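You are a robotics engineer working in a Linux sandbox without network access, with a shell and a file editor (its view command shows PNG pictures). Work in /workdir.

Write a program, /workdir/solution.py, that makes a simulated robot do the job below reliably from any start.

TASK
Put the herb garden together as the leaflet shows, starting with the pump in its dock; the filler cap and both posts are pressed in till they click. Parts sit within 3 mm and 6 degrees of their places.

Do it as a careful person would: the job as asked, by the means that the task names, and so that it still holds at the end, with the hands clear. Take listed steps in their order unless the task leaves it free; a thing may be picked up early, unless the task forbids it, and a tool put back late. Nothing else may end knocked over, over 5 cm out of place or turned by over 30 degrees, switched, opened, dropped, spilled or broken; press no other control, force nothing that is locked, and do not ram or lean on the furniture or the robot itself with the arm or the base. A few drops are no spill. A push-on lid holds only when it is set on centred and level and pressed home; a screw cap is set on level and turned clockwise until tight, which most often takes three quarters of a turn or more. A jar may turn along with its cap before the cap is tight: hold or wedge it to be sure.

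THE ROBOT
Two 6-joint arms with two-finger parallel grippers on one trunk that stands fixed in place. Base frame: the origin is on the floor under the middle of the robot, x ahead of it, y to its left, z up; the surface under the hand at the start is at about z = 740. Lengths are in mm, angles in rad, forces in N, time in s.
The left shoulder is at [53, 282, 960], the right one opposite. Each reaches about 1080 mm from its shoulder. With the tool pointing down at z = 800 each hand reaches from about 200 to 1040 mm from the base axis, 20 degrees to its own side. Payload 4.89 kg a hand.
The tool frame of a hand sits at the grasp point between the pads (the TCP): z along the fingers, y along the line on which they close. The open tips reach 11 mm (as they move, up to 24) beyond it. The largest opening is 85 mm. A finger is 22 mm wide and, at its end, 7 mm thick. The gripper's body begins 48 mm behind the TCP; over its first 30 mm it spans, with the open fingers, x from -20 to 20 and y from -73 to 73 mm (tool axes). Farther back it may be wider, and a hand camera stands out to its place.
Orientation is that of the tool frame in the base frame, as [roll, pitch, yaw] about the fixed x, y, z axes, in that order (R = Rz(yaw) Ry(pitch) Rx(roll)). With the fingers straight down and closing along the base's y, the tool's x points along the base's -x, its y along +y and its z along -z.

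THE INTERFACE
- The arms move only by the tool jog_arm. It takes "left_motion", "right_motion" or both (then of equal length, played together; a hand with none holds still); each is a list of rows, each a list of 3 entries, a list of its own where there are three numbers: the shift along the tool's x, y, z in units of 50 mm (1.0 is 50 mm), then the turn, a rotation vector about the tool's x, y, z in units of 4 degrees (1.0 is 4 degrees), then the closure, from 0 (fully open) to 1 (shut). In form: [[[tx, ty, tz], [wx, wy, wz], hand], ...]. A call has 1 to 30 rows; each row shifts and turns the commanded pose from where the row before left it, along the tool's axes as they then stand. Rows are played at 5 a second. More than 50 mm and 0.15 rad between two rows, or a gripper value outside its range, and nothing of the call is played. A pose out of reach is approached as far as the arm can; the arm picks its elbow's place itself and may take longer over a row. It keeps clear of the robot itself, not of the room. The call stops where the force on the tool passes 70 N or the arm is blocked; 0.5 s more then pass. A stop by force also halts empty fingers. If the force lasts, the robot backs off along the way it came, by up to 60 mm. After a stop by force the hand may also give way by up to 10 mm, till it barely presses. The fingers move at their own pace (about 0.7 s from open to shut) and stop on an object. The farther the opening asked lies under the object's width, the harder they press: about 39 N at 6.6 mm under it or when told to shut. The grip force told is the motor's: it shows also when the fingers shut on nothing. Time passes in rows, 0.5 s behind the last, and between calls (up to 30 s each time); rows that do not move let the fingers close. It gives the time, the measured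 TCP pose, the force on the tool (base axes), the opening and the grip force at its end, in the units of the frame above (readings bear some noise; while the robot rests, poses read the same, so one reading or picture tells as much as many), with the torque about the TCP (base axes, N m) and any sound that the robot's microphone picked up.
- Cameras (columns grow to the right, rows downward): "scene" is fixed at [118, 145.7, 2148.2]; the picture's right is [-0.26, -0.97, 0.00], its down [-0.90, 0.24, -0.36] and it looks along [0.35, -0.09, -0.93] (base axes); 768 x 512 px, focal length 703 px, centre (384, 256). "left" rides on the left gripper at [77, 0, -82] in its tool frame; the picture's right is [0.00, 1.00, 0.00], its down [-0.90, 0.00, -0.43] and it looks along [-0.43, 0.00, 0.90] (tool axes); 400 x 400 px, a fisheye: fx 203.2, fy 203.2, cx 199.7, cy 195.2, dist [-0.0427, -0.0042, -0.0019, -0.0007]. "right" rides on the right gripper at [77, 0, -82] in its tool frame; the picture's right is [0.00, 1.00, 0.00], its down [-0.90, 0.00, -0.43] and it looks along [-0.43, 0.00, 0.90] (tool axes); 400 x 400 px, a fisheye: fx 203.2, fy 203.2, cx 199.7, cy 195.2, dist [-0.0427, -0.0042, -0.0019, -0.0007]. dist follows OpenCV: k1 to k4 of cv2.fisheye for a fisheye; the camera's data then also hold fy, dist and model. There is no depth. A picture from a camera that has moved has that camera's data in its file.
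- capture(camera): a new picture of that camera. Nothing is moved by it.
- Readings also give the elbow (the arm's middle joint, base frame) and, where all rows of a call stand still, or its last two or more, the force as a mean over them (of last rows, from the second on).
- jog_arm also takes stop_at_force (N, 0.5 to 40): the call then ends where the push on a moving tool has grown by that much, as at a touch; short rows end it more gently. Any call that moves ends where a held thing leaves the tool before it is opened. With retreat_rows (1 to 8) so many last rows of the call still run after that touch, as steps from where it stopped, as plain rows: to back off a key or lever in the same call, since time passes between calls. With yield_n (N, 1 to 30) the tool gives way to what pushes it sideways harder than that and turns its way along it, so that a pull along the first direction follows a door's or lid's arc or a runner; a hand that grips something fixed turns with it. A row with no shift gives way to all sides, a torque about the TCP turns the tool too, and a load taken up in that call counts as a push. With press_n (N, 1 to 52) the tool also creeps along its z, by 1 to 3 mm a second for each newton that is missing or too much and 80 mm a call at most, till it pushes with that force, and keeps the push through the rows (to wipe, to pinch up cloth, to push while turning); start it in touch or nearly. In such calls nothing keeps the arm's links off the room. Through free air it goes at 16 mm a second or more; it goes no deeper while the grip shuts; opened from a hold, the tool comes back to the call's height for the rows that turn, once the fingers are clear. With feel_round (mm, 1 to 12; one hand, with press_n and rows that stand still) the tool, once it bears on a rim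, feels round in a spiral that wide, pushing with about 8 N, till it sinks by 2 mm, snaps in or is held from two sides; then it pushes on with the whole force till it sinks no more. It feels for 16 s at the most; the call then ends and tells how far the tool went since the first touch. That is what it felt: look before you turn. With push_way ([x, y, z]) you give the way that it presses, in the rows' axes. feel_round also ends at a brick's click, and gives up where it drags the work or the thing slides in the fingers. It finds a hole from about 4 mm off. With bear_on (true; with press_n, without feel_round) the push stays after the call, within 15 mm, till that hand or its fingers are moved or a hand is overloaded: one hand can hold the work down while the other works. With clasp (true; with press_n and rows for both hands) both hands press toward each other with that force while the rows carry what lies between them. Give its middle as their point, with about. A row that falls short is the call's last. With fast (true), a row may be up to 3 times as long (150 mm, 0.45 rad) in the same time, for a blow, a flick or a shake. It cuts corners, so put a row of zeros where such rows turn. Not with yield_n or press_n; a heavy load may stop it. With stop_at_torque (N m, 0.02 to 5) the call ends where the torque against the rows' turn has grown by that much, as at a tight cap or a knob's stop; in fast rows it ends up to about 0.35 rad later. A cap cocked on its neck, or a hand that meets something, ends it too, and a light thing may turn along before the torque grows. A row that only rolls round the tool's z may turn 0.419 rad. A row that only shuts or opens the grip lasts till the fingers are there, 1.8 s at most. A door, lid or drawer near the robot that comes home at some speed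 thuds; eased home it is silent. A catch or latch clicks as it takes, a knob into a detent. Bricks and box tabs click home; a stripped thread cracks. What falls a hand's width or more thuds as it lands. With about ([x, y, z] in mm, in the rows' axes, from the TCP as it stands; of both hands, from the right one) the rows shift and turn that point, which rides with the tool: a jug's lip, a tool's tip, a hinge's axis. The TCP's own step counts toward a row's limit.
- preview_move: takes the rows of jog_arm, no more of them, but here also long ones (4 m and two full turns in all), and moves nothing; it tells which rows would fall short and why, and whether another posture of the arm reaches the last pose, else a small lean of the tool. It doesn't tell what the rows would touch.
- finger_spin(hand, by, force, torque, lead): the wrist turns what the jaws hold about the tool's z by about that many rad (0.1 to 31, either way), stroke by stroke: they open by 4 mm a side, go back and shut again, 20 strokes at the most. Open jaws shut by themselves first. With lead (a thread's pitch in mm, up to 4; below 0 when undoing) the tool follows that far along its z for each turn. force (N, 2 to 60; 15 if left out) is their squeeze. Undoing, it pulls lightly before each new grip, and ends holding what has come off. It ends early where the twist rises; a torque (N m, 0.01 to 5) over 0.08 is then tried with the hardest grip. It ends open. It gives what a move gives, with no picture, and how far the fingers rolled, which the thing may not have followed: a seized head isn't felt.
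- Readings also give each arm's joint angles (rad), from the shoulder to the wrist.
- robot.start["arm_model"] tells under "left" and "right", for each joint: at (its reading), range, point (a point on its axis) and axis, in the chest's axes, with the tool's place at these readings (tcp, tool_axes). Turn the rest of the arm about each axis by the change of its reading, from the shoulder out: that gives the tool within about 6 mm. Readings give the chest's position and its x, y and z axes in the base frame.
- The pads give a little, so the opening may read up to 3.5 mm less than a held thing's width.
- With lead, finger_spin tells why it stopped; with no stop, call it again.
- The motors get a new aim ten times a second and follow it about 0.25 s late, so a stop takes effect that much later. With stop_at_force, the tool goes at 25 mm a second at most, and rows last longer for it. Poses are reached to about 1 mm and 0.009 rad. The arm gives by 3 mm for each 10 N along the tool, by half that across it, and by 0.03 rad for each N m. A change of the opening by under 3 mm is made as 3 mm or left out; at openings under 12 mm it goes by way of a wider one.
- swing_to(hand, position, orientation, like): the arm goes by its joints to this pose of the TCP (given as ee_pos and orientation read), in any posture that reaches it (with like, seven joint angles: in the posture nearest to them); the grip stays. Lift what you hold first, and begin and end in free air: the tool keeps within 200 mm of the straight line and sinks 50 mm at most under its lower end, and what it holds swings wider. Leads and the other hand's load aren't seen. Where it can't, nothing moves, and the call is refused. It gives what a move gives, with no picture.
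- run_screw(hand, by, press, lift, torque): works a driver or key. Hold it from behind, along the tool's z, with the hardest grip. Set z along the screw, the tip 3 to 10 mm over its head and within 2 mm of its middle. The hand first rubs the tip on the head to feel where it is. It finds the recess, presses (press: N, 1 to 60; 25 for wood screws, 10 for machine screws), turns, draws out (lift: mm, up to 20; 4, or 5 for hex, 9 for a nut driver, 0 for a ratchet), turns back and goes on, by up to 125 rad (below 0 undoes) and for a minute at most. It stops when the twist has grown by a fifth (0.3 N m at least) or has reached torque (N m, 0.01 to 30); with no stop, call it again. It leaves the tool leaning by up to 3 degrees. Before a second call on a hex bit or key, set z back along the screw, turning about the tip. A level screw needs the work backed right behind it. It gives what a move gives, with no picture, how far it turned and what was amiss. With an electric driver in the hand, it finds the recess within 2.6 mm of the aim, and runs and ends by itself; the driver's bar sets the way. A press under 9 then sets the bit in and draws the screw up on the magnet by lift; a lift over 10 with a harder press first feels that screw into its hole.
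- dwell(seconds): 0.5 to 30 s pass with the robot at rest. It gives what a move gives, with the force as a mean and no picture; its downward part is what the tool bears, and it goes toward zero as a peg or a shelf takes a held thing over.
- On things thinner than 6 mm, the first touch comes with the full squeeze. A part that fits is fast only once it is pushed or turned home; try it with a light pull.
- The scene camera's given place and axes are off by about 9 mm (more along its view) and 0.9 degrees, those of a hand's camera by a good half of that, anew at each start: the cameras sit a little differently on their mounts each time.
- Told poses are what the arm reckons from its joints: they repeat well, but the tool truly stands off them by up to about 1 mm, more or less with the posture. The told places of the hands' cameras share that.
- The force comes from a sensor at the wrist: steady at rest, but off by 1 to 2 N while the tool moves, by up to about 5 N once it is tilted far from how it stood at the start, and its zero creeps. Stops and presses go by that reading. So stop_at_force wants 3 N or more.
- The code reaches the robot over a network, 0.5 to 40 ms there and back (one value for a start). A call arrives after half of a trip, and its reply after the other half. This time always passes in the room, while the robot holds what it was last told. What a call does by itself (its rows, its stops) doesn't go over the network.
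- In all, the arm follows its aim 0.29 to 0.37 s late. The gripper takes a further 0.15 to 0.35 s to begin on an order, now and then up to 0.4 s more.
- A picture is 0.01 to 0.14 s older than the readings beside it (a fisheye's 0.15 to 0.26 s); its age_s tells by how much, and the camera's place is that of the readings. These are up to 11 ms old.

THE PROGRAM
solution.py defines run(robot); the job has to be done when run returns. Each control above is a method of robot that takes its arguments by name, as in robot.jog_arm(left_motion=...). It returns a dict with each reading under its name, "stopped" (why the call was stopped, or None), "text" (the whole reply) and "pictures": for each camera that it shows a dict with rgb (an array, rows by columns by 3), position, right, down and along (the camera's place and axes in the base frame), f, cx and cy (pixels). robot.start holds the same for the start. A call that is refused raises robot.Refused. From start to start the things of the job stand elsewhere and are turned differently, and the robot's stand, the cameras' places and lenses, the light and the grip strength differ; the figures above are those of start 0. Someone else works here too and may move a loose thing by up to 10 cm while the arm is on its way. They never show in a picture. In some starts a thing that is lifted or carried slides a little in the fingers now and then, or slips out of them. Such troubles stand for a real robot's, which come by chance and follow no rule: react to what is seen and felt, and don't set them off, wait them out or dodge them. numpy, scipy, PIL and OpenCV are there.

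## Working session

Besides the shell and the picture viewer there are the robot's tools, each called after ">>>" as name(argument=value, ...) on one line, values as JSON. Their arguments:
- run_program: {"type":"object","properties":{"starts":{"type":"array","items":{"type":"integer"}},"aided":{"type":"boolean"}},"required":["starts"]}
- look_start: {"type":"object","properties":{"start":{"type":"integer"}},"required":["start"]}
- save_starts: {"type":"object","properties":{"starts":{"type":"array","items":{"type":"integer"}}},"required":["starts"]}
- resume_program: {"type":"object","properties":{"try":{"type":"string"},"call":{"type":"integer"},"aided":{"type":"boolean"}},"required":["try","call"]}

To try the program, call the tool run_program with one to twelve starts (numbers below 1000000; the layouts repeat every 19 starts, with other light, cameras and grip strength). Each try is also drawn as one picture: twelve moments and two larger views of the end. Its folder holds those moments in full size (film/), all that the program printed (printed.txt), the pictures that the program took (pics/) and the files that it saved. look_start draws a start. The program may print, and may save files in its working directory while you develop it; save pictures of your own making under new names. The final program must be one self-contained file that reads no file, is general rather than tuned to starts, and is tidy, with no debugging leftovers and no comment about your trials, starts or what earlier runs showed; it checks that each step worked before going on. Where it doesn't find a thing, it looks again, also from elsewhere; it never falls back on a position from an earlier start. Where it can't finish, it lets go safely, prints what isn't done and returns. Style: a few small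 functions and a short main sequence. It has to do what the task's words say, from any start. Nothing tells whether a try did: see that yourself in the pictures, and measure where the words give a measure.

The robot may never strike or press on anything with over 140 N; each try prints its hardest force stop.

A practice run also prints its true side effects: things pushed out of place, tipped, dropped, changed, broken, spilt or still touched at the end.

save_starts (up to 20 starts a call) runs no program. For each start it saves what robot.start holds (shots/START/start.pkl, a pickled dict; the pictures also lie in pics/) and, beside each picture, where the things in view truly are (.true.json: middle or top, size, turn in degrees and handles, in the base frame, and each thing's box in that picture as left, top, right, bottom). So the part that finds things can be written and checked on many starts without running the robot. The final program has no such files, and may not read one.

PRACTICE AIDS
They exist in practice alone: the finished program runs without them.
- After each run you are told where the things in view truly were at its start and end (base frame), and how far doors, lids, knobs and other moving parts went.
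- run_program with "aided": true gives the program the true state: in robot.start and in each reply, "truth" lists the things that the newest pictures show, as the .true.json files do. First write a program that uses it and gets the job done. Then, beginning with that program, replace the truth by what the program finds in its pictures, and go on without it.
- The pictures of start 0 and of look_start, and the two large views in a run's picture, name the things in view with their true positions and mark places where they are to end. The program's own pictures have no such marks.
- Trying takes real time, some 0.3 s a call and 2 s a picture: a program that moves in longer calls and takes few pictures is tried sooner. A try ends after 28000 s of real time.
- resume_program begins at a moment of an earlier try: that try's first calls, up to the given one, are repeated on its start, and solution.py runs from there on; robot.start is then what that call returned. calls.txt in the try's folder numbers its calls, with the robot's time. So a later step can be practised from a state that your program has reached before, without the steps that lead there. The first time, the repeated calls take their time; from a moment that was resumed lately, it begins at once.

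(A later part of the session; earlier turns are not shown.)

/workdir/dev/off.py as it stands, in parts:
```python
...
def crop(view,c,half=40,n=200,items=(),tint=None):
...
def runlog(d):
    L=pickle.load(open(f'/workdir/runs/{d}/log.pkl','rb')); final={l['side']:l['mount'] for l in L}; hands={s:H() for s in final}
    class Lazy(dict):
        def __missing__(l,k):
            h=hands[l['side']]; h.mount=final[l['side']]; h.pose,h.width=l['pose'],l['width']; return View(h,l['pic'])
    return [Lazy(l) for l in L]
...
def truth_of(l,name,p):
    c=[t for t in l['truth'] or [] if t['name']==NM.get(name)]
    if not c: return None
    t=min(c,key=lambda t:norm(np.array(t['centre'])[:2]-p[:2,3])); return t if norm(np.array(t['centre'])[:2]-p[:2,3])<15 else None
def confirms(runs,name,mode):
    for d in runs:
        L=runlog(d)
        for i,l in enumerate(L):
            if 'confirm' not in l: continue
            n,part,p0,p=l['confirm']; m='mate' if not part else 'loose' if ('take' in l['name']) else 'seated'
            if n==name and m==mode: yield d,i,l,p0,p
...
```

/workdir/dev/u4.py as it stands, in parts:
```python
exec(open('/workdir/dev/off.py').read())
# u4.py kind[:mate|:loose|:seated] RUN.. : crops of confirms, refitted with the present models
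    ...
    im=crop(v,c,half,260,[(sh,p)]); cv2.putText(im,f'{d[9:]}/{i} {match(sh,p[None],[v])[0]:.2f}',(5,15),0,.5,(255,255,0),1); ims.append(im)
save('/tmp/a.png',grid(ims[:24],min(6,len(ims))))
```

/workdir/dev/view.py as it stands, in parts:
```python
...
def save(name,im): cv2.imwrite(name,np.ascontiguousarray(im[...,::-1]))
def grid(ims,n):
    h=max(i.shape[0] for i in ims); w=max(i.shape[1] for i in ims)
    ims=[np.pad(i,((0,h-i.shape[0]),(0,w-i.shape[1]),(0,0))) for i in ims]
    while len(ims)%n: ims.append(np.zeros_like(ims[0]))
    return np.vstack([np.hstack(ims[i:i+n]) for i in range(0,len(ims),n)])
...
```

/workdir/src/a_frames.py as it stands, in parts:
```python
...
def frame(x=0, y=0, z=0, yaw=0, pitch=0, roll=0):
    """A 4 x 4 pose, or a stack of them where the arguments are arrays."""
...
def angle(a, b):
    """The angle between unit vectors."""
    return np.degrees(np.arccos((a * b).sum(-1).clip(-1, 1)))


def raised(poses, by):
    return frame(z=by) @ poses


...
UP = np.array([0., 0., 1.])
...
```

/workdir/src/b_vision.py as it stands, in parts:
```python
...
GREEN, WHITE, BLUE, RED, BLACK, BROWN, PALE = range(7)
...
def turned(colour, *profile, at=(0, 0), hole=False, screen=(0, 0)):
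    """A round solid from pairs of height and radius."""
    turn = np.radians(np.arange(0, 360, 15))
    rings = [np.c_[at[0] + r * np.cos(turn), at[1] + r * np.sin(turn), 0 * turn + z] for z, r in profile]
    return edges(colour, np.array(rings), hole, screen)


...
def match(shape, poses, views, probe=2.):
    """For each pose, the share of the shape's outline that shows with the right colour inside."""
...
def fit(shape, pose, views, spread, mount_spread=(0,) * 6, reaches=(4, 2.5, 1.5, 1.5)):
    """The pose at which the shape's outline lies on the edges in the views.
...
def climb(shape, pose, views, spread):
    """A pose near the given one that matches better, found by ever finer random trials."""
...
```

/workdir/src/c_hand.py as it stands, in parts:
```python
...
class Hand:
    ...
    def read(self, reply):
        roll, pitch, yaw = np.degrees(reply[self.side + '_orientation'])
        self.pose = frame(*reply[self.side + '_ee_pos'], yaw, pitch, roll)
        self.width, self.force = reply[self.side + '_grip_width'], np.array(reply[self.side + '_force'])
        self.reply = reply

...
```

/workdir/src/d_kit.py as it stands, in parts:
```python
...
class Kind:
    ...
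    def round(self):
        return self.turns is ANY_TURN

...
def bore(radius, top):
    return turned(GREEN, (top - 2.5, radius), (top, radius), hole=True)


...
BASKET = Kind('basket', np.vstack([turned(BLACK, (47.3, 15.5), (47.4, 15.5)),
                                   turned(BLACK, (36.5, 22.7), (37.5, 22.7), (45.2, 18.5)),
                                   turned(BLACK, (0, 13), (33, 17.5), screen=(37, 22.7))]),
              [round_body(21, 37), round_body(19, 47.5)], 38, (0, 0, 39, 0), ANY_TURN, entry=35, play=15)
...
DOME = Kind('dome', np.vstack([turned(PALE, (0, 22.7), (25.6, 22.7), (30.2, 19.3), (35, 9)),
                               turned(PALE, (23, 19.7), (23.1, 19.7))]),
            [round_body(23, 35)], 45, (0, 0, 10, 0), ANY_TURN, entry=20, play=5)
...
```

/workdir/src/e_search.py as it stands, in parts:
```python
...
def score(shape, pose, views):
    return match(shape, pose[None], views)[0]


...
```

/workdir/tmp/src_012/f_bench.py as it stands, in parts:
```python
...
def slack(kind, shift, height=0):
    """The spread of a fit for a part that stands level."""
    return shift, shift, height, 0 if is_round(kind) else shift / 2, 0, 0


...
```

```bash
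cd /workdir && awk '/^STEP 10/{c++} c==1' runs/013_start0/trace.txt | head -42 | cut -c1-215
```

```text
STEP 10 dome at call 195
  #196 t462 r look_at/travel/move n10 [720.2 146.5 873.8 119.7  -9.8   0.1] lag[-0.2  0.3 -0.4] w84.7 F[ 0.7 -0.5  1.3]   
  #197 pic 49
LOCATE dome mate [766.5  71.1 777.  -90.3] moved [-0.9  1.3  0.   0.   0.   0. ] m0.70 
  #198 t466 r look_at/travel/move n16 [ 606.6 -334.2  838.5   80.2   -9.9   -0.2] lag[ 0.6 -0.4 -0.2] w84.7 F[ 0.3 -0.5  0.6]   
  #199 pic 50
LOCATE dome part [ 593.6 -423.7  744.     0. ] moved [ 0.2 -1.1  0.   0.   0.   0. ] m0.93 true-est [ 0.4 -0.3 -0.5] tilt 0
  #200 t470 r take/travel/move n17 [ 592.3 -423.6  812.1   -9.8  -10.    -0.2] lag[ 0.5 -0.3  0.3] w54.8 F[ 0.  -0.4  0.7]   
  #201 t473 r install/take/creep n11 [ 592.  -423.5  777.3   -9.8  -10.    -0.2] lag[ 0.2 -0.2  0. ] w54.8 F[-0.3 -0.3  0.6]   
  #202 t475 r install/take/grip n1 [ 592.  -423.6  777.7   -9.8  -10.    -0.1] lag[ 0.1 -0.2  0.4] w41.4 F[-0.5 -0.5  3.4]   
  #203 t478 r install/take/move n9 [ 591.8 -423.1  929.7   -9.8  -10.    -0.1] lag[-0.1  0.4 -0.3] w41.4 F[ 0.  -0.2 -0.1] HELD [ 593.4 -423.4  896. ] true-est [ 0.6 -0.6 -0.5] tilt 0  
TAKE dome right pitch -10 plan r24
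  #204 t484 r put/travel/move n26 [767.   69.7 885.4  59.2  -9.9   0.2] lag[ 1.3 -0.   1.4] w41.4 F[ 0.  -0.4  0.4] HELD [767.7  71.1 851.7] true-est [ 0.2 -0.1 -0.2] tilt 0  
  #205 t485 r put/lower/move n4 [766.9  69.6 878.   59.7  -9.9   0.2] lag[ 1.2 -0.1  1. ] w41.4 F[0.1 0.  0.7] HELD [767.6  71.  844.3] true-est [0.3 0.  0.2] tilt 0  
  #206 t490 r put/lower/creep n26 [765.5  69.9 857.5  59.8 -10.1   0. ] lag[ 0.9  0.1 15.5] w41.4 F[ 0.4 -0.4  1.3] HELD [766.3  71.3 823.8] true-est [-0.3 -0.3 -0.3] tilt 0 STOP touch 
  #207 t491 r put/lower/move n4 [765.5  70.5 873.1  59.8 -10.1   0. ] lag[-0.8 -0.3 -0.4] w41.4 F[ 0.1  0.3 -0.2] HELD [766.3  71.9 839.4] true-est [0.7 0.1 0.1] tilt 0  
  #208 t495 r put/lower/creep n23 [766.   70.6 857.7  59.8 -10.1   0. ] lag[-1.  -0.4 15.7] w41.4 F[0.4 0.2 1.3] HELD [766.8  72.  824. ] true-est [ 0.2 -0.  -0.5] tilt 0 STOP touch 
  #209 t496 r put/lower/move n4 [765.3  68.6 873.2  59.2 -10.    0. ] lag[ 0.2 -0.1 -0.5] w41.4 F[0.8 0.7 0. ] HELD [766.1  70.  839.5] true-est [-0.1  0.  -0. ] tilt 0  
  #210 t500 r put/lower/creep n24 [764.8  69.1 857.5  59.2 -10.1   0. ] lag[-0.3  0.4 15.5] w41.4 F[ 0.4 -0.5  1.9] HELD [765.6  70.5 823.8] true-est [ 0.4  0.5 -0.3] tilt 0 STOP touch 
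  #211 t501 r put/lower/move n4 [765.1  70.1 873.   59.7 -10.    0.1] lag[ 0.5 -0.2 -0.5] w41.4 F[-0.2 -0.5  0.1] HELD [765.9  71.5 839.3] true-est [0.1 0.5 0.2] tilt 0  
  #212 t505 r put/lower/creep n23 [765.3  69.7 857.5  59.7 -10.    0. ] lag[ 0.7 -0.6 15.5] w41.4 F[ 0.5 -0.1  2.3] HELD [766.1  71.1 823.8] true-est [-0.1 -0.1 -0.3] tilt 0 STOP touch 
  #213 t506 r put/lower/move n4 [766.2  69.1 872.9  59.7 -10.    0.1] lag[-0.5 -0.  -0.6] w41.4 F[0.  0.2 0.3] HELD [767.   70.5 839.2] true-est [ 0.   0.5 -0.7] tilt 0  
  #214 t510 r put/lower/creep n23 [766.5  69.  858.5  59.7 -10.    0.1] lag[-0.7 -0.1 16.5] w41.4 F[ 0.5 -0.4  1.9] HELD [767.3  70.4 824.8] true-est [-0.3  0.6 -0.3] tilt 0 STOP touch 
  #215 t511 r put/lower/move n4 [765.1  71.6 873.8  59.7 -10.    0. ] lag[-0.1  0.2 -0.7] w41.4 F[ 0.3  0.  -0.1] HELD [765.9  73.  840.1] true-est [ 0.1 -0.  -0.6] tilt 0  
  #216 t515 r put/lower/creep n24 [765.2  71.7 858.4  59.8 -10.1  -0.4] lag[-0.   0.3 16.4] w41.4 F[ 0.3 -0.2  1.3] HELD [766.3  73.  824.7] true-est [-0.1 -0.1 -0.2] tilt 0 STOP touch 
  #217 t517 r put/lower/move n4 [763.6  68.8 873.9  59.7  -9.9   0.2] lag[-0.4 -0.5 -0.5] w41.4 F[ 0.  -0.2  0.3] HELD [764.3  70.2 840.2] true-est [ 0.6  0.8 -0.7] tilt 0  
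  #218 t520 r put/lower/creep n24 [764.3  69.4 858.6  59.7 -10.    0.1] lag[-0.3 -0.4 16.6] w41.4 F[-0.6 -0.2  2. ] HELD [765.1  70.8 824.9] true-est [-0.1  0.2 -0.4] tilt 0 STOP touch 
  #219 t522 r put/lower/move n4 [767.5  70.4 873.8  59.7  -9.9   0.2] lag[ 0.2  0.2 -0.8] w41.4 F[ 0.3 -0.3 -0.2] HELD [768.2  71.8 840.1] true-est [-0.3  0.2  0.4] tilt 0  
  #220 t526 r put/lower/creep n24 [766.9  70.1 857.5  59.7  -9.9   0.2] lag[-0.4 -0.1 15.5] w41.4 F[ 0.5 -0.3  1.7] HELD [767.6  71.5 823.8] true-est [ 0.3  0.5 -0.3] tilt 0 STOP touch 
  #221 t527 r put/lower/move n4 [766.5  68.1 873.   59.7  -9.9   0.2] lag[ 0.4  0.  -0.5] w41.4 F[-0.2 -0.3  0.7] HELD [767.2  69.5 839.3] true-est [-0.3  0.5  0.2] tilt 0  
  #222 t531 r put/lower/creep n23 [766.   67.7 858.2  59.7 -10.3   0.3] lag[-0.1 -0.4 16.2] w41.4 F[ 0.5 -0.2  1.9] HELD [766.8  69.3 824.5] true-est [ 0.2 -0.2 -0. ] tilt 0 STOP touch 
  #223 t532 r put/lower/move n4 [766.7  72.  874.3  59.3  -9.6  -0.3] lag[-0.2  0.2  0.1] w41.4 F[ 0.3 -0.5  0.3] HELD [767.5  73.1 840.6] true-est [ 0.5 -0.2 -0.1] tilt 0  
  #224 t536 r put/lower/creep n24 [766.2  70.7 857.2  59.4  -9.6  -0.3] lag[-0.7 -1.1 15.2] w41.4 F[ 0.6 -1.   1.4] HELD [767.1  71.8 823.5] true-est [-0.  1.  0.] tilt 1 STOP touch 
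  #225 t537 r put/lower/move n4 [764.5  68.4 872.9  59.9 -10.1  -0.1] lag[ 0.   0.7 -0.3] w41.4 F[ 0.7 -0.1  0. ] HELD [765.4  69.8 839.2] true-est [ 0.6  0.2 -0.7] tilt 0  
  #226 t540 r put/lower/creep n23 [764.5  67.3 858.4  59.9 -10.3  -0.1] lag[ 0.2  0.4 16.4] w41.4 F[ 0.5 -0.2  1.8] HELD [765.4  68.8 824.7] true-est [-0.4  0.2 -0.2] tilt 0 STOP touch 
  #227 t542 r put/lower/move n4 [765.6  72.7 874.1  59.9 -10.3  -0.1] lag[-0.2  0.3 -0.3] w41.4 F[0.1 0.  0.7] HELD [766.5  74.2 840.4] true-est [0.5 0.8 0.1] tilt 0  
  #228 t546 r put/lower/creep n24 [765.8  72.1 858.3  59.9 -10.1  -0.2] lag[-0.  -0.3 16.3] w41.4 F[0.1 0.5 1.8] HELD [766.7  73.5 824.6] true-est [ 0.3  0.5 -0.1] tilt 0 STOP touch 
  #229 t547 r put/lower/move n4 [763.4  68.4 873.5  59.3 -10.    0.4] lag[-0.   0.1 -0.8] w41.4 F[ 0.2 -0.1  0.2] HELD [764.   69.9 839.8] true-est [-0.1  0.2 -0.3] tilt 0  
  #230 t551 r put/lower/creep n24 [763.2  68.1 858.5  59.3 -10.    0.3] lag[-0.2 -0.2 16.5] w41.4 F[ 0.4 -0.2  2. ] HELD [763.9  69.6 824.8] true-est [ 0.1  0.5 -0.3] tilt 0 STOP touch 
  #231 t553 r put/lower/move n4 [767.6  71.6 874.3  59.8 -10.1  -0.1] lag[-0.3  0.4 -0.2] w41.4 F[0.1 0.  0.3] HELD [768.5  73.  840.6] true-est [-0.4 -0.  -0.1] tilt 0  
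  #232 t556 r put/lower/creep n24 [767.2  70.9 857.8  59.8 -10.1  -0.1] lag[-0.7 -0.3 15.8] w41.4 F[-0.5 -0.3  1.9] HELD [768.1  72.3 824.1] true-est [-0.   0.7 -0.6] tilt 0 STOP touch 
  #233 t558 r put/lower/move n4 [765.8  67.1 873.4  59.8 -10.1  -0.1] lag[ 0.3  0.1 -0.4] w41.4 F[ 0.1 -0.7  0.5] HELD [766.7  68.5 839.7] true-est [ 0.4  0.5 -0.2] tilt 0  
```

```bash
cd /workdir && python dev/sum.py -q 013_start2 013_start3 013_start5 | grep -v "^      INSPECT.*lost \[\] *$" | cut -c1-200 | awk '!s[substr($0,1,6) substr($0,length($0)-30)]++' | head -50; grep -h -B3 "fell short" runs/013_start[23]/trace.txt | cut -c1-220 | grep -v Looking
```

```text
== 013_start2 t 2494  OPEN [14, 15, 16, 17,  real 1466.093522787094
8 pellet@184 m0.42(0.3,-1.6) p1.00(-0.4,-1.3) r-20 n1[-0.2 -0.6 1.5] p0.96(0.2,-0.1)
10 dome@214 m0.65(1.4,-2.1) p0.90(-0.6,0.2) r-30 !! lower the dome does not go into its seat 
      INSPECT [894.4 -65.1 740. -90. ] lost ['dome'] 
      FIND dome [ 737.8 -444.7 761.6] tilt 0 m0.83 true-est [ 0.2 -0.3 -0.6] tilt 0 | others [0.8, 0.79, 0.78, 0.78, 0.78, 0.78]
      INSPECT [894.3 -64.8 740. -90. ] lost ['dome'] 
      INSPECT [894. -65.3 740. -90. ] lost ['dome'] 
      FIND dome [ 735.1 -445. 765.5] tilt 0 m0.78 true-est [ 0.9 1. -4.5] tilt 0 | others [0.78, 0.78, 0.78, 0.78, 0.78, 0.77]
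10 dome@425 m0.70(1.8,1.4) p0.85(1.5,1.9) r-30 n7[-2.4 -0.8 4.5] p0.46(-1.3,-0.5)
11 dome@453 m0.55(1.5,2.5) p0.80(-0.2,-0.5) r-20 !! lower the dome does not go into its seat 
      INSPECT [894.1 -65.6 740. -90.1] lost ['dome'] 
      FIND dome [ 842.7 -490.5 762. ] tilt 0 m0.81 true-est [-0.7 0.5 -1. ] tilt 0 | others [0.74, 0.74, 0.74, 0.74, 0.74, 0.73]
      INSPECT [894.4 -65.1 740. -90. ] lost ['dome'] !! find the right hand has no free way 
      INSPECT [894.3 -65.2 740. -90.1] lost ['dome'] 
      FIND dome [ 843.5 -491. 760.4] tilt 0 m0.78 true-est [-0.5 0. 0.6] tilt 0 | others [0.8, 0.79, 0.79, 0.79, 0.79, 0.79]
11 dome@640 m0.55(1.5,1.5) p0.81(-0.1,-0.2) r-30 n3[-1.3 -0.9 -0.8] p0.45(-1.4,-1.2)
12 dome@659 m0.59(0.4,1.5) p0.83(-0.2,-1.1) r-20 n12[-0. 3. -0.3] p0.44(1.,-0.1)
13 dome@699 m0.62(1.2,2.4) p0.69(-0.1,-0.8) r-20 n4[-1. 0.9 -0.2] p0.54(-1.3,0.7)
14 filler cap@722 m0.86(-0.4,-1.) p0.70(-0.1,-0.2) l-30 n1[-0.6 -0.1 2.2] snap* !! install the left arm fell short 
14 filler cap@747 m-0.06(0.,0.) !! install the seat of the filler cap does not show 
14 filler cap@825 m-0.07(0.,0.) !! install the seat of the filler cap does not show
== 013_start3 t 2081  OPEN [16, 17, 18] real 1245.108430385589
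      INSPECT [744.8 86. 740. -89.7] lost ['dome'] 
      FIND dome [ 624.8 -267.8 760.7] tilt 0 m0.92 true-est [-0.8 -0.2 0.3] tilt 0 | others [0.83, 0.83, 0.83, 0.83, 0.83, 0.83]
      INSPECT [745.3 86.6 740. -90.1] lost ['dome'] 
      FIND dome [ 623.3 -267.1 761.4] tilt 0 m0.87 true-est [-0.3 0.1 -0.4] tilt 0 | others [0.84, 0.84, 0.84, 0.83, 0.83, 0.83]
10 dome@328 m0.65(0.4,0.2) p0.88(0.1,0.3) r-20 n4[-0.2 1. -0.6] p0.60(0.,1.4)
      INSPECT [744.9 86.1 740. -89.7] lost ['dome'] 
      FIND dome [ 665.1 -339.1 761.6] tilt 0 m0.88 true-est [-0.1 0.1 -0.6] tilt 0 | others [0.85, 0.81, 0.8, 0.8, 0.8, 0.8]
12 dome@437 m0.88(0.3,-0.8) p0.87(-0.4,-0.3) r30 !! lower the dome does not go into its seat 
      INSPECT [745.6 86.3 740. -90.1] lost ['dome'] 
      FIND dome [ 757.2 -360. 760.1] tilt 0 m0.84 true-est [-0.2 -0. 0.9] tilt 0 | others [0.81, 0.81, 0.81, 0.81, 0.81, 0.81]
12 dome@506 m0.53(0.6,-0.) p0.88(0.2,-0.1) r-30 n16[-2.3 -0.1 -1.5] p0.54(-0.,1.8)
13 dome@552 m0.88(-0.4,0.7) p0.85(-0.2,0.3) r-20 n17[1.8 -1.3 -0.7] p0.53(0.3,-0.7)
16 post@629 m0.70(-1.6,-0.9) p0.96(1.5,-0.4) l-10 n1[0.6 0.4 2.3] snap* !! install the left arm fell short 
16 post@653 m-0.00(0.,0.) !! install the seat of the post does not show 
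16 post@748 m0.01(0.,0.) !! install the seat of the post does not show
== 013_start5 t 1940  OPEN [12, 13, 14, 15,  real 1114.909024238586
10 dome@214 m0.65(-1.3,-1.5) p0.90(-0.7,0.7) r-30 n1[1.6 -0.8 0.3] p0.19(2.,-0.6) !! install the dome does not sit right 
      INSPECT [893.9 -63. 740. -89.8] lost ['dome'] 
      FIND dome [918.2 19.9 832.9] tilt 0 m0.69 true-est [-0.2 -0.9 0.1] tilt 0 | others [0.74, 0.74, 0.74, 0.74, 0.74, 0.74]
11 dome@252 m0.62(-0.8,-1.) p0.90(-1.2,0.2) r-20 n1[0.3 0.9 0.3] p0.25(-0.1,0.4) !! install the dome does not sit right 
      INSPECT [894.1 -63.4 740. -89.7] lost ['dome'] 
      FIND dome [915.5 -35. 834.6] tilt 0 m0.76 true-est [ 0.5 -1. -1.6] tilt 0 | others [0.71, 0.71, 0.71, 0.71, 0.7, 0.7]
12 dome@293 m0.64(-0.7,-1.4) p0.92(-1.1,0.5) r-20 thud !! install the dome slipped out of the fingers 
      INSPECT [894.2 -63.3 740. -89.8] lost ['dome'] 
      FIND dome [ 877.4 -289.8 760.7] tilt 179 m0.83 true-est [-0.4 -0.2 0.3] tilt 180 | others [0.76, 0.75, 0.75, 0.56, 0.56, 0.56]
12 dome@329 !! install no hand can bring the dome to its seat 
      FIND dome [ 877.4 -289.5 760.3] tilt 179 m0.82 true-est [-0.4 -0.5 0.7] tilt 180 | others [0.81, 0.8, 0.8, 0.8, 0.8, 0.8]
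      INSPECT [894. -63.1 740. -89.8] lost ['dome'] 
  #736 t2193 l install/put/creep n10 [ 852.2 -162.2  845.5  -30.4  -30.3    0.2] lag[ 0.1  0.4 10.5] w17.6 F[-4.7  5.4 16. ] HELD [ 858.4 -165.7  805.7] -  HEARD snap
  #737 t2196 l install/put/grip n1 [ 852.2 -162.1  845.5  -30.4  -30.3    0.2] lag[-0.   0.1 -0. ] w28.4 F[-0.4  0.6 -0.4]   
  #738 t2197 l install/put/move n3 [ 852.4 -163.1  870.6  -30.1  -30.    -0.1] lag[  0.2  -0.9 -11. ] w28.4 F[-0.3  0.7 -0.8]   
TROUBLE install the left arm fell short
--
  #642 t1768 l install/put/creep n10 [763.6 -47.2 963.6 -30.3 -10.4   0.2] lag[-0.4  0.4 10.8] w15.6 F[-0.9  3.5 18.2] HELD [767.  -48.6 813.1] -  HEARD snap
  #643 t1769 l install/put/grip n1 [763.6 -47.1 963.6 -30.3 -10.4   0.2] lag[ 0.   0.1 -0. ] w26.4 F[-0.2  0.3 -0.1]   
  #644 t1771 l install/put/move n4 [ 763.8  -48.4 1018.3  -30.3   -9.9    0.2] lag[  0.2  -1.2 -11.5] w26.4 F[-0.5  0.5 -0.4]   
TROUBLE install the left arm fell short
```

```bash
cd /workdir && python dev/sum.py 013_start0 | tail -n +40 | cut -c1-200 | head -14; cat > dev/w1.py <<'P'
exec(open('/workdir/dev/off.py').read())
# w1.py RUN first-pic count x y z half : crops of consecutive pictures about a point
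ims=[]; a=sys.argv[1:]
while a:
    L=runlog(a[0]); i,n=int(a[1]),int(a[2]); c=list(map(float,a[3:6]))
    for j in range(i,i+n):
        im=crop(L[j]['view'],c,float(a[6]),260); cv2.putText(im,f'{j}',(5,15),0,.5,(255,255,0),1); ims.append(im)
    a=a[7:]
save('/tmp/a.png',grid(ims,min(6,len(ims))))
P
grep -B1 "^FIND" runs/013_start0/trace.txt | grep pic | tail -7 | tr '\n' ' '; grep -B1 "^FIND" runs/013_start5/trace.txt | grep pic | head -3 | tr '\n' ' '
```

```text
      FIND dome [ 833.9 -229.8 768.7] tilt 0 m0.81 true-est [-2.9 4.8 -2.7] tilt 90 | others [0.81, 0.81, 0.81, 0.8, 0.8, 0.79]
13 dome@823 m0.82(0.9,1.7) p0.78(-1.2,0.7)e(-1.7,4.1) r-0 !! lower the dome does not go into its seat 
      INSPECT [746.2 -12.9 740. -90.1] lost ['dome'] 
      FIND dome [ 832.5 -230.4 770.5] tilt 0 m0.81 true-est [-3.5 4.4 -4.5] tilt 90 | others [0.81, 0.78, 0.78, 0.78, 0.78, 0.78]
13 dome@890 m0.81(0.6,0.9) p0.77(-2.3,1.5)e(-1.2,2.8) !! take the fingers did not get the dome 
      INSPECT [746.2 -13.2 740. -90. ] lost ['dome'] 
      FIND dome [ 833.6 -229.4 761.5] tilt 179 m0.85 true-est [-0.6 0.4 -0.5] tilt 180 | others [0.8, 0.8, 0.8, 0.7, 0.7, 0.7]
13 dome@917 !! install no hand can bring the dome to its seat 
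      INSPECT [746.2 -13.1 740. -90. ] lost ['dome'] 
      FIND dome [ 833.7 -229.3 761.2] tilt 179 m0.87 true-est [-0.7 0.3 -0.2] tilt 180 | others [0.75, 0.75, 0.74, 0.73, 0.73, 0.72]
13 dome@938 !! install no hand can bring the dome to its seat 
      INSPECT [746.3 -12.9 740. -90. ] lost ['dome'] 
      FIND dome [ 835.5 -226.2 762.5] tilt 158 m0.71 true-est [-2.5 -2.8 -1.5] tilt 180 | others [0.76, 0.76, 0.75, 0.75, 0.75, 0.75]
13 dome@959 !! install no hand can bring the dome to its seat 
  #731 pic 138   #823 pic 152   #890 pic 163   #917 pic 174   #938 pic 183   #959 pic 192   #979 pic 201   #252 pic 61   #293 pic 73   #329 pic 84 
```

```bash
cd /workdir && python dev/w1.py 013_start0 147 6 831 -225 766 50  013_start0 169 6 833 -229 761 50 013_start5 79 6 877 -290 761 50 013_start5 53 1 918 20 833 50 013_start5 59 3 918 20 833 50 013_start5 65 1 916 -36 833 50
```

```text
(no output)
```

View /tmp/a.png

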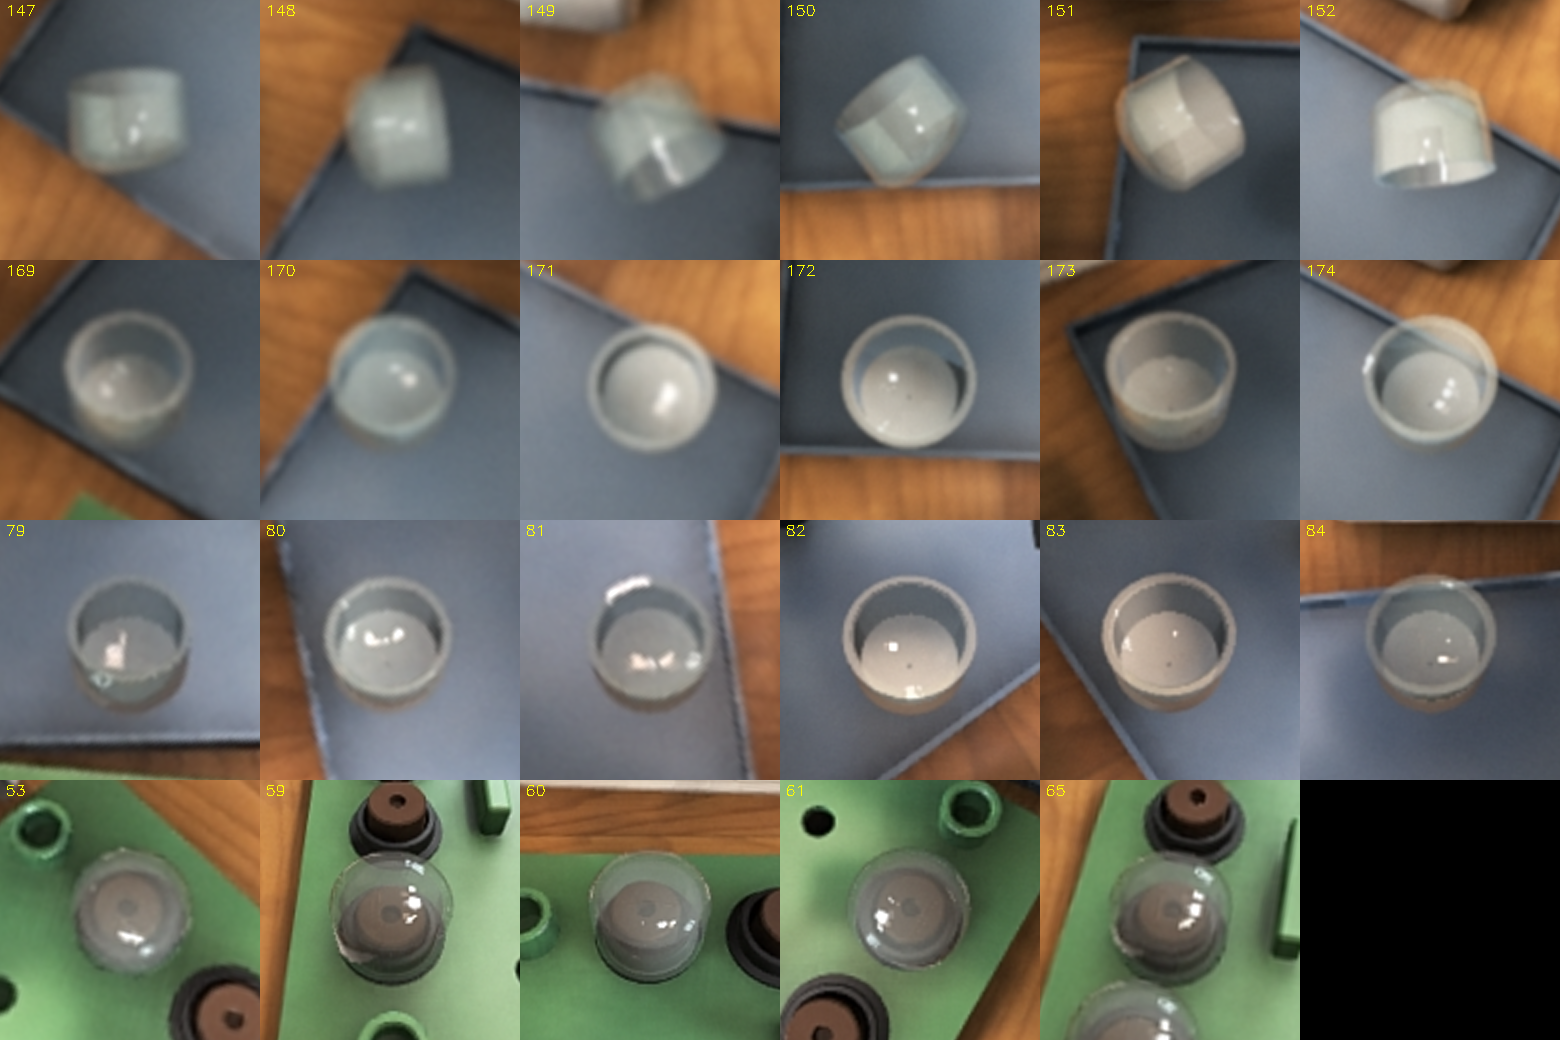

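```bash
cd /workdir && cat > dev/w2.py <<'P'
exec(open('/workdir/dev/off.py').read())
runs=['012_start0','012_start4','012_start9','013_start0','013_start2','013_start3','013_start5']
C={}
for mode in ('loose','seated'):
    C[mode]=[]
    for d in runs:
        L=runlog(d); n=0
        for i,l in enumerate(L):
            if l.get('confirm',(0,))[0]!='dome' or not l['confirm'][1]: continue
            p0=l['confirm'][2]; t=truth_of(l,'dome',p0)
            if t and t['tilt']<3 and (p0[2,3]>800)==(mode=='seated') and n<4: C[mode].append((l,p0,t)); n+=1
for k,c in ((1,.17),(2,.15),(3,.15),(2,.2),(3,.2)):
    def tints(rgb):
        r,g,b=rgb.astype(float).transpose(2,0,1); green=g-(r+b)/2
        return np.stack([g]*6+[3*np.minimum.reduce([g-b,g-r+15,k*(c*g-green)])+0.6*g])
    for mode in C:
        S=[];E=[]
        for l,p0,t in C[mode]:
            v=l['view']; q=fit(DOME.shape,p0,[v],slack(DOME,2)); S.append(score(DOME.shape,q,[v])); E.append(norm(q[:2,3]-t['centre'][:2]))
        print(k,c,mode,np.percentile(S,[0,10,50]),np.percentile(E,[50,90,100]),len(S))
P
python dev/w2.py; cat > dev/w3.py <<'P'
exec(open('/workdir/dev/off.py').read())
for d,i,c in (('013_start0',150,(831,-225,766)),('013_start0',161,(829,-226,766)),('013_start0',172,(833,-229,761)),('013_start5',82,(877,-290,761)),('013_start0',56,(594,-424,761))):
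    L=runlog(d); vs=[L[j]['view'] for j in range(i,i+3)]; print(d,i,L[i]['name'])
    out=[]
    for tilt,yaws in ((0,[0]),(90,range(0,360,30)),(180,[0])):
        best=None
        for yaw in yaws:
            p=frame(*c,yaw,tilt)@frame(z=-17.5); p=climb(DOME.shape,p,vs,slack(DOME,3,3,6)); p=fit(DOME.shape,p,vs,slack(DOME,3,3,4)); s=[match(DOME.shape,p[None],vs,k)[0] for k in (2,1.2,.8)]
            if best is None or s[1]>best[0][1]: best=s,p
        print('  ',tilt,np.array(best[0]),(best[1]@frame(z=17.5))[:3,3],angle(best[1][:3,2],UP).round())
P
python dev/w3.py
```

```text
1 0.17 loose [0.71 0.78 0.87] [0.72 1.08 1.34] 27
1 0.17 seated [0.19 0.44 0.68] [0.64 1.28 3.12] 24
2 0.15 loose [0.71 0.78 0.87] [0.72 1.08 1.34] 27
2 0.15 seated [0.18 0.38 0.7 ] [0.69 1.24 3.01] 24
3 0.15 loose [0.71 0.78 0.87] [0.72 1.08 1.34] 27
3 0.15 seated [0.16 0.29 0.66] [0.6  1.26 1.62] 24
2 0.2 loose [0.71 0.78 0.87] [0.72 1.08 1.34] 27
2 0.2 seated [0.11 0.16 0.33] [0.63 1.32 1.42] 24
3 0.2 loose [0.71 0.78 0.87] [0.72 1.08 1.34] 27
3 0.2 seated [0.04 0.11 0.28] [0.54 1.27 1.31] 24
013_start0 150 find/look_around/look_at
   0 [0.77 0.63 0.52] [ 832.86 -228.19  766.38] 14.0
   90 [0.7  0.64 0.56] [ 831.24 -225.17  765.37] 90.0
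   180 [0.69 0.57 0.48] [ 834.19 -224.55  757.46] 161.0
013_start0 161 find/look_around/look_at
   0 [0.76 0.62 0.5 ] [ 831.97 -230.58  767.9 ] 12.0
   90 [0.7  0.62 0.53] [ 829.45 -226.35  765.91] 91.0
   180 [0.68 0.56 0.46] [ 832.58 -226.02  758.93] 159.0
013_start0 172 find/look_around/look_at
   0 [0.53 0.39 0.31] [ 835.62 -223.29  749.78] 16.0
   90 [0.59 0.48 0.41] [ 835.68 -224.16  768.34] 123.0
   180 [0.85 0.79 0.71] [ 833.56 -229.3   761.49] 180.0
013_start5 82 find/look_around/look_at
   0 [0.54 0.4  0.32] [ 876.94 -287.43  744.28] 14.0
   90 [0.55 0.44 0.36] [ 878.56 -284.1   770.9 ] 66.0
   180 [0.83 0.79 0.72] [ 877.28 -289.74  760.56] 180.0
013_start0 56 find/look_around/look_at
   0 [0.88 0.75 0.61] [ 594.59 -424.21  761.07] 5.0
   90 [0.76 0.64 0.52] [ 594.25 -424.49  761.9 ] 25.0
   180 [0.68 0.56 0.45] [ 594.41 -426.74  751.5 ] 165.0
```

```bash
cd /workdir && python - <<'P'
s=open('dev/w2.py').read()
s=s[:s.index('for k,c in')]+'''
N=[]
for d in runs:
    for _,i,l,p0,p in confirms([d],'pellet','seated'):
        if p0[2,3]>770: N.append((l,raised(p0,35.3),dict(centre=p0[:3,3])))
    for _,i,l,p0,p in list(confirms([d],'dome','mate'))[:4]: N.append((l,raised(p0,38.3),dict(centre=p0[:3,3])))
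C['none']=N
SH={'both':DOME.shape,'shell':turned(PALE,(0,22.7),(25.6,22.7),(30.2,19.3),(35,9)),'shell23':turned(PALE,(0,23),(25,23),(30.5,18.5),(34.5,8))}
for k,sh in SH.items():
    for mode in C:
        S=[];E=[]
        for l,p0,t in C[mode]:
            v=l['view']; q=fit(sh,p0,[v],slack(DOME,2)); S.append(score(sh,q,[v])); E.append(norm(q[:2,3]-t['centre'][:2]))
        print(k,mode,np.percentile(S,[0,10,50,90,100]),np.percentile(E,[50,90,100]),len(S))
'''
open('dev/w2.py','w').write(s)
s=open('dev/w3.py').read().replace("for d,i,c in","DOME.shape=turned(PALE,(0,22.7),(25.6,22.7),(30.2,19.3),(35,9))\nfor d,i,c in",1)
open('dev/w3.py','w').write(s)
P
python dev/w2.py; python dev/w3.py
```

```text
both loose [0.71 0.78 0.87 0.92 0.95] [0.72 1.08 1.34] 27
both seated [0.19 0.44 0.68 0.83 0.84] [0.64 1.28 3.12] 24
both none [-0.08 -0.02  0.08  0.17  0.25] [0.89 2.2  3.54] 55
shell loose [0.79 0.81 0.91 0.97 0.98] [0.77 1.12 1.54] 27
shell seated [0.83 0.89 0.95 0.98 1.  ] [0.51 1.29 1.41] 24
shell none [-0.07  0.    0.08  0.21  0.31] [1.46 2.62 4.2 ] 55
shell23 loose [0.79 0.8  0.9  0.97 0.98] [0.84 1.41 1.47] 27
shell23 seated [0.79 0.88 0.94 0.98 0.99] [0.57 1.28 1.36] 24
shell23 none [-0.08 -0.    0.08  0.21  0.27] [1.49 3.12 4.61] 55
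013_start0 150 find/look_around/look_at
   0 [0.75 0.63 0.53] [ 833.73 -227.2   767.95] 15.0
   90 [0.91 0.85 0.76] [ 831.33 -225.19  765.53] 91.0
   180 [0.74 0.64 0.55] [ 834.69 -226.26  756.31] 171.0
013_start0 161 find/look_around/look_at
   0 [0.71 0.59 0.48] [ 832.36 -229.38  769.02] 16.0
   90 [0.9  0.84 0.76] [ 829.56 -226.32  766.07] 91.0
   180 [0.73 0.62 0.53] [ 831.92 -231.85  760.22] 163.0
013_start0 172 find/look_around/look_at
   0 [0.97 0.95 0.9 ] [ 833.42 -229.35  770.96] 1.0
   90 [0.87 0.8  0.71] [ 833.03 -231.47  769.98] 112.0
   180 [0.97 0.95 0.9 ] [ 833.45 -229.56  761.7 ] 179.0
013_start5 82 find/look_around/look_at
   0 [0.91 0.87 0.81] [ 877.46 -289.71  769.9 ] 1.0
   90 [0.83 0.69 0.57] [ 877.74 -291.74  770.2 ] 106.0
   180 [0.91 0.87 0.81] [ 877.54 -289.66  760.52] 179.0
013_start0 56 find/look_around/look_at
   0 [0.87 0.73 0.58] [ 594.28 -424.31  761.88] 2.0
   90 [0.81 0.69 0.57] [ 592.35 -426.76  757.19] 81.0
   180 [0.87 0.73 0.58] [ 594.55 -424.54  752.5 ] 178.0
```

```bash
cd /workdir && cat > dev/w4.py <<'P'
exec(open('/workdir/dev/off.py').read())
runs=['012_start0','012_start4','012_start9','013_start0','013_start2','013_start3','013_start5']
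FL=turned(BLACK,(36.5,22.7),(37.5,22.7),(45.2,18.5))
SH={'bore':bore(22.7,37.5),'basket':BASKET.shape,'flange':FL,'fl+bore':np.vstack([FL,bore(22.7,37.5)]),'bore2':turned(GREEN,(35,22.7),(37.5,22.7),hole=True)[24:]}
for name in ('pellet','dome'):
  for k,sh in SH.items():
    S=[];E=[]
    for d in runs:
        e=[]
        for _,i,l,p0,p in list(confirms([d],name,'mate'))[:6]:
            t=truth_of(l,'basket',p0); v=l['view']; q=fit(sh,p0,[v],slack(DOME,2)); S.append(score(sh,q,[v]))
            if t: e.append(q[:2,3]-t['centre'][:2])
        E+=list(e-np.median(e,0)*0)
    print(name,k,np.percentile(S,[0,10,50,90]),np.percentile(norm(E,axis=1),[50,90,100]),len(S))
ims=[crop(l['view'],(p@frame(z=37))[:3,3],35,260,[(SH['bore'],p)]) for d in runs[3:] for n in('pellet','dome') for _,i,l,p0,p in list(confirms([d],n,'mate'))[1:4]]
save('/tmp/a.png',grid(ims[:18],6))
P
python dev/w4.py
```

```text
pellet bore [0.42 0.57 0.71 0.84] [0.6  1.47 1.69] 29
pellet basket [0.75 0.8  0.88 0.92] [0.6  1.24 1.26] 29
pellet flange [0.58 0.67 0.8  0.89] [0.55 1.21 1.33] 29
pellet fl+bore [0.53 0.6  0.74 0.84] [0.74 1.24 1.72] 29
pellet bore2 [0.38 0.54 0.8  0.86] [0.62 1.14 1.61] 29
dome bore [0.55 0.58 0.69 0.79] [0.55 1.02 1.71] 33
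dome basket [-0.02  0.06  0.18  0.34] [0.57 0.98 1.46] 33
dome flange [0.67 0.72 0.82 0.87] [0.51 0.97 1.44] 33
dome fl+bore [0.59 0.64 0.75 0.83] [0.75 1.06 1.78] 33
dome bore2 [0.4  0.55 0.7  0.82] [0.43 1.04 1.75] 33
```

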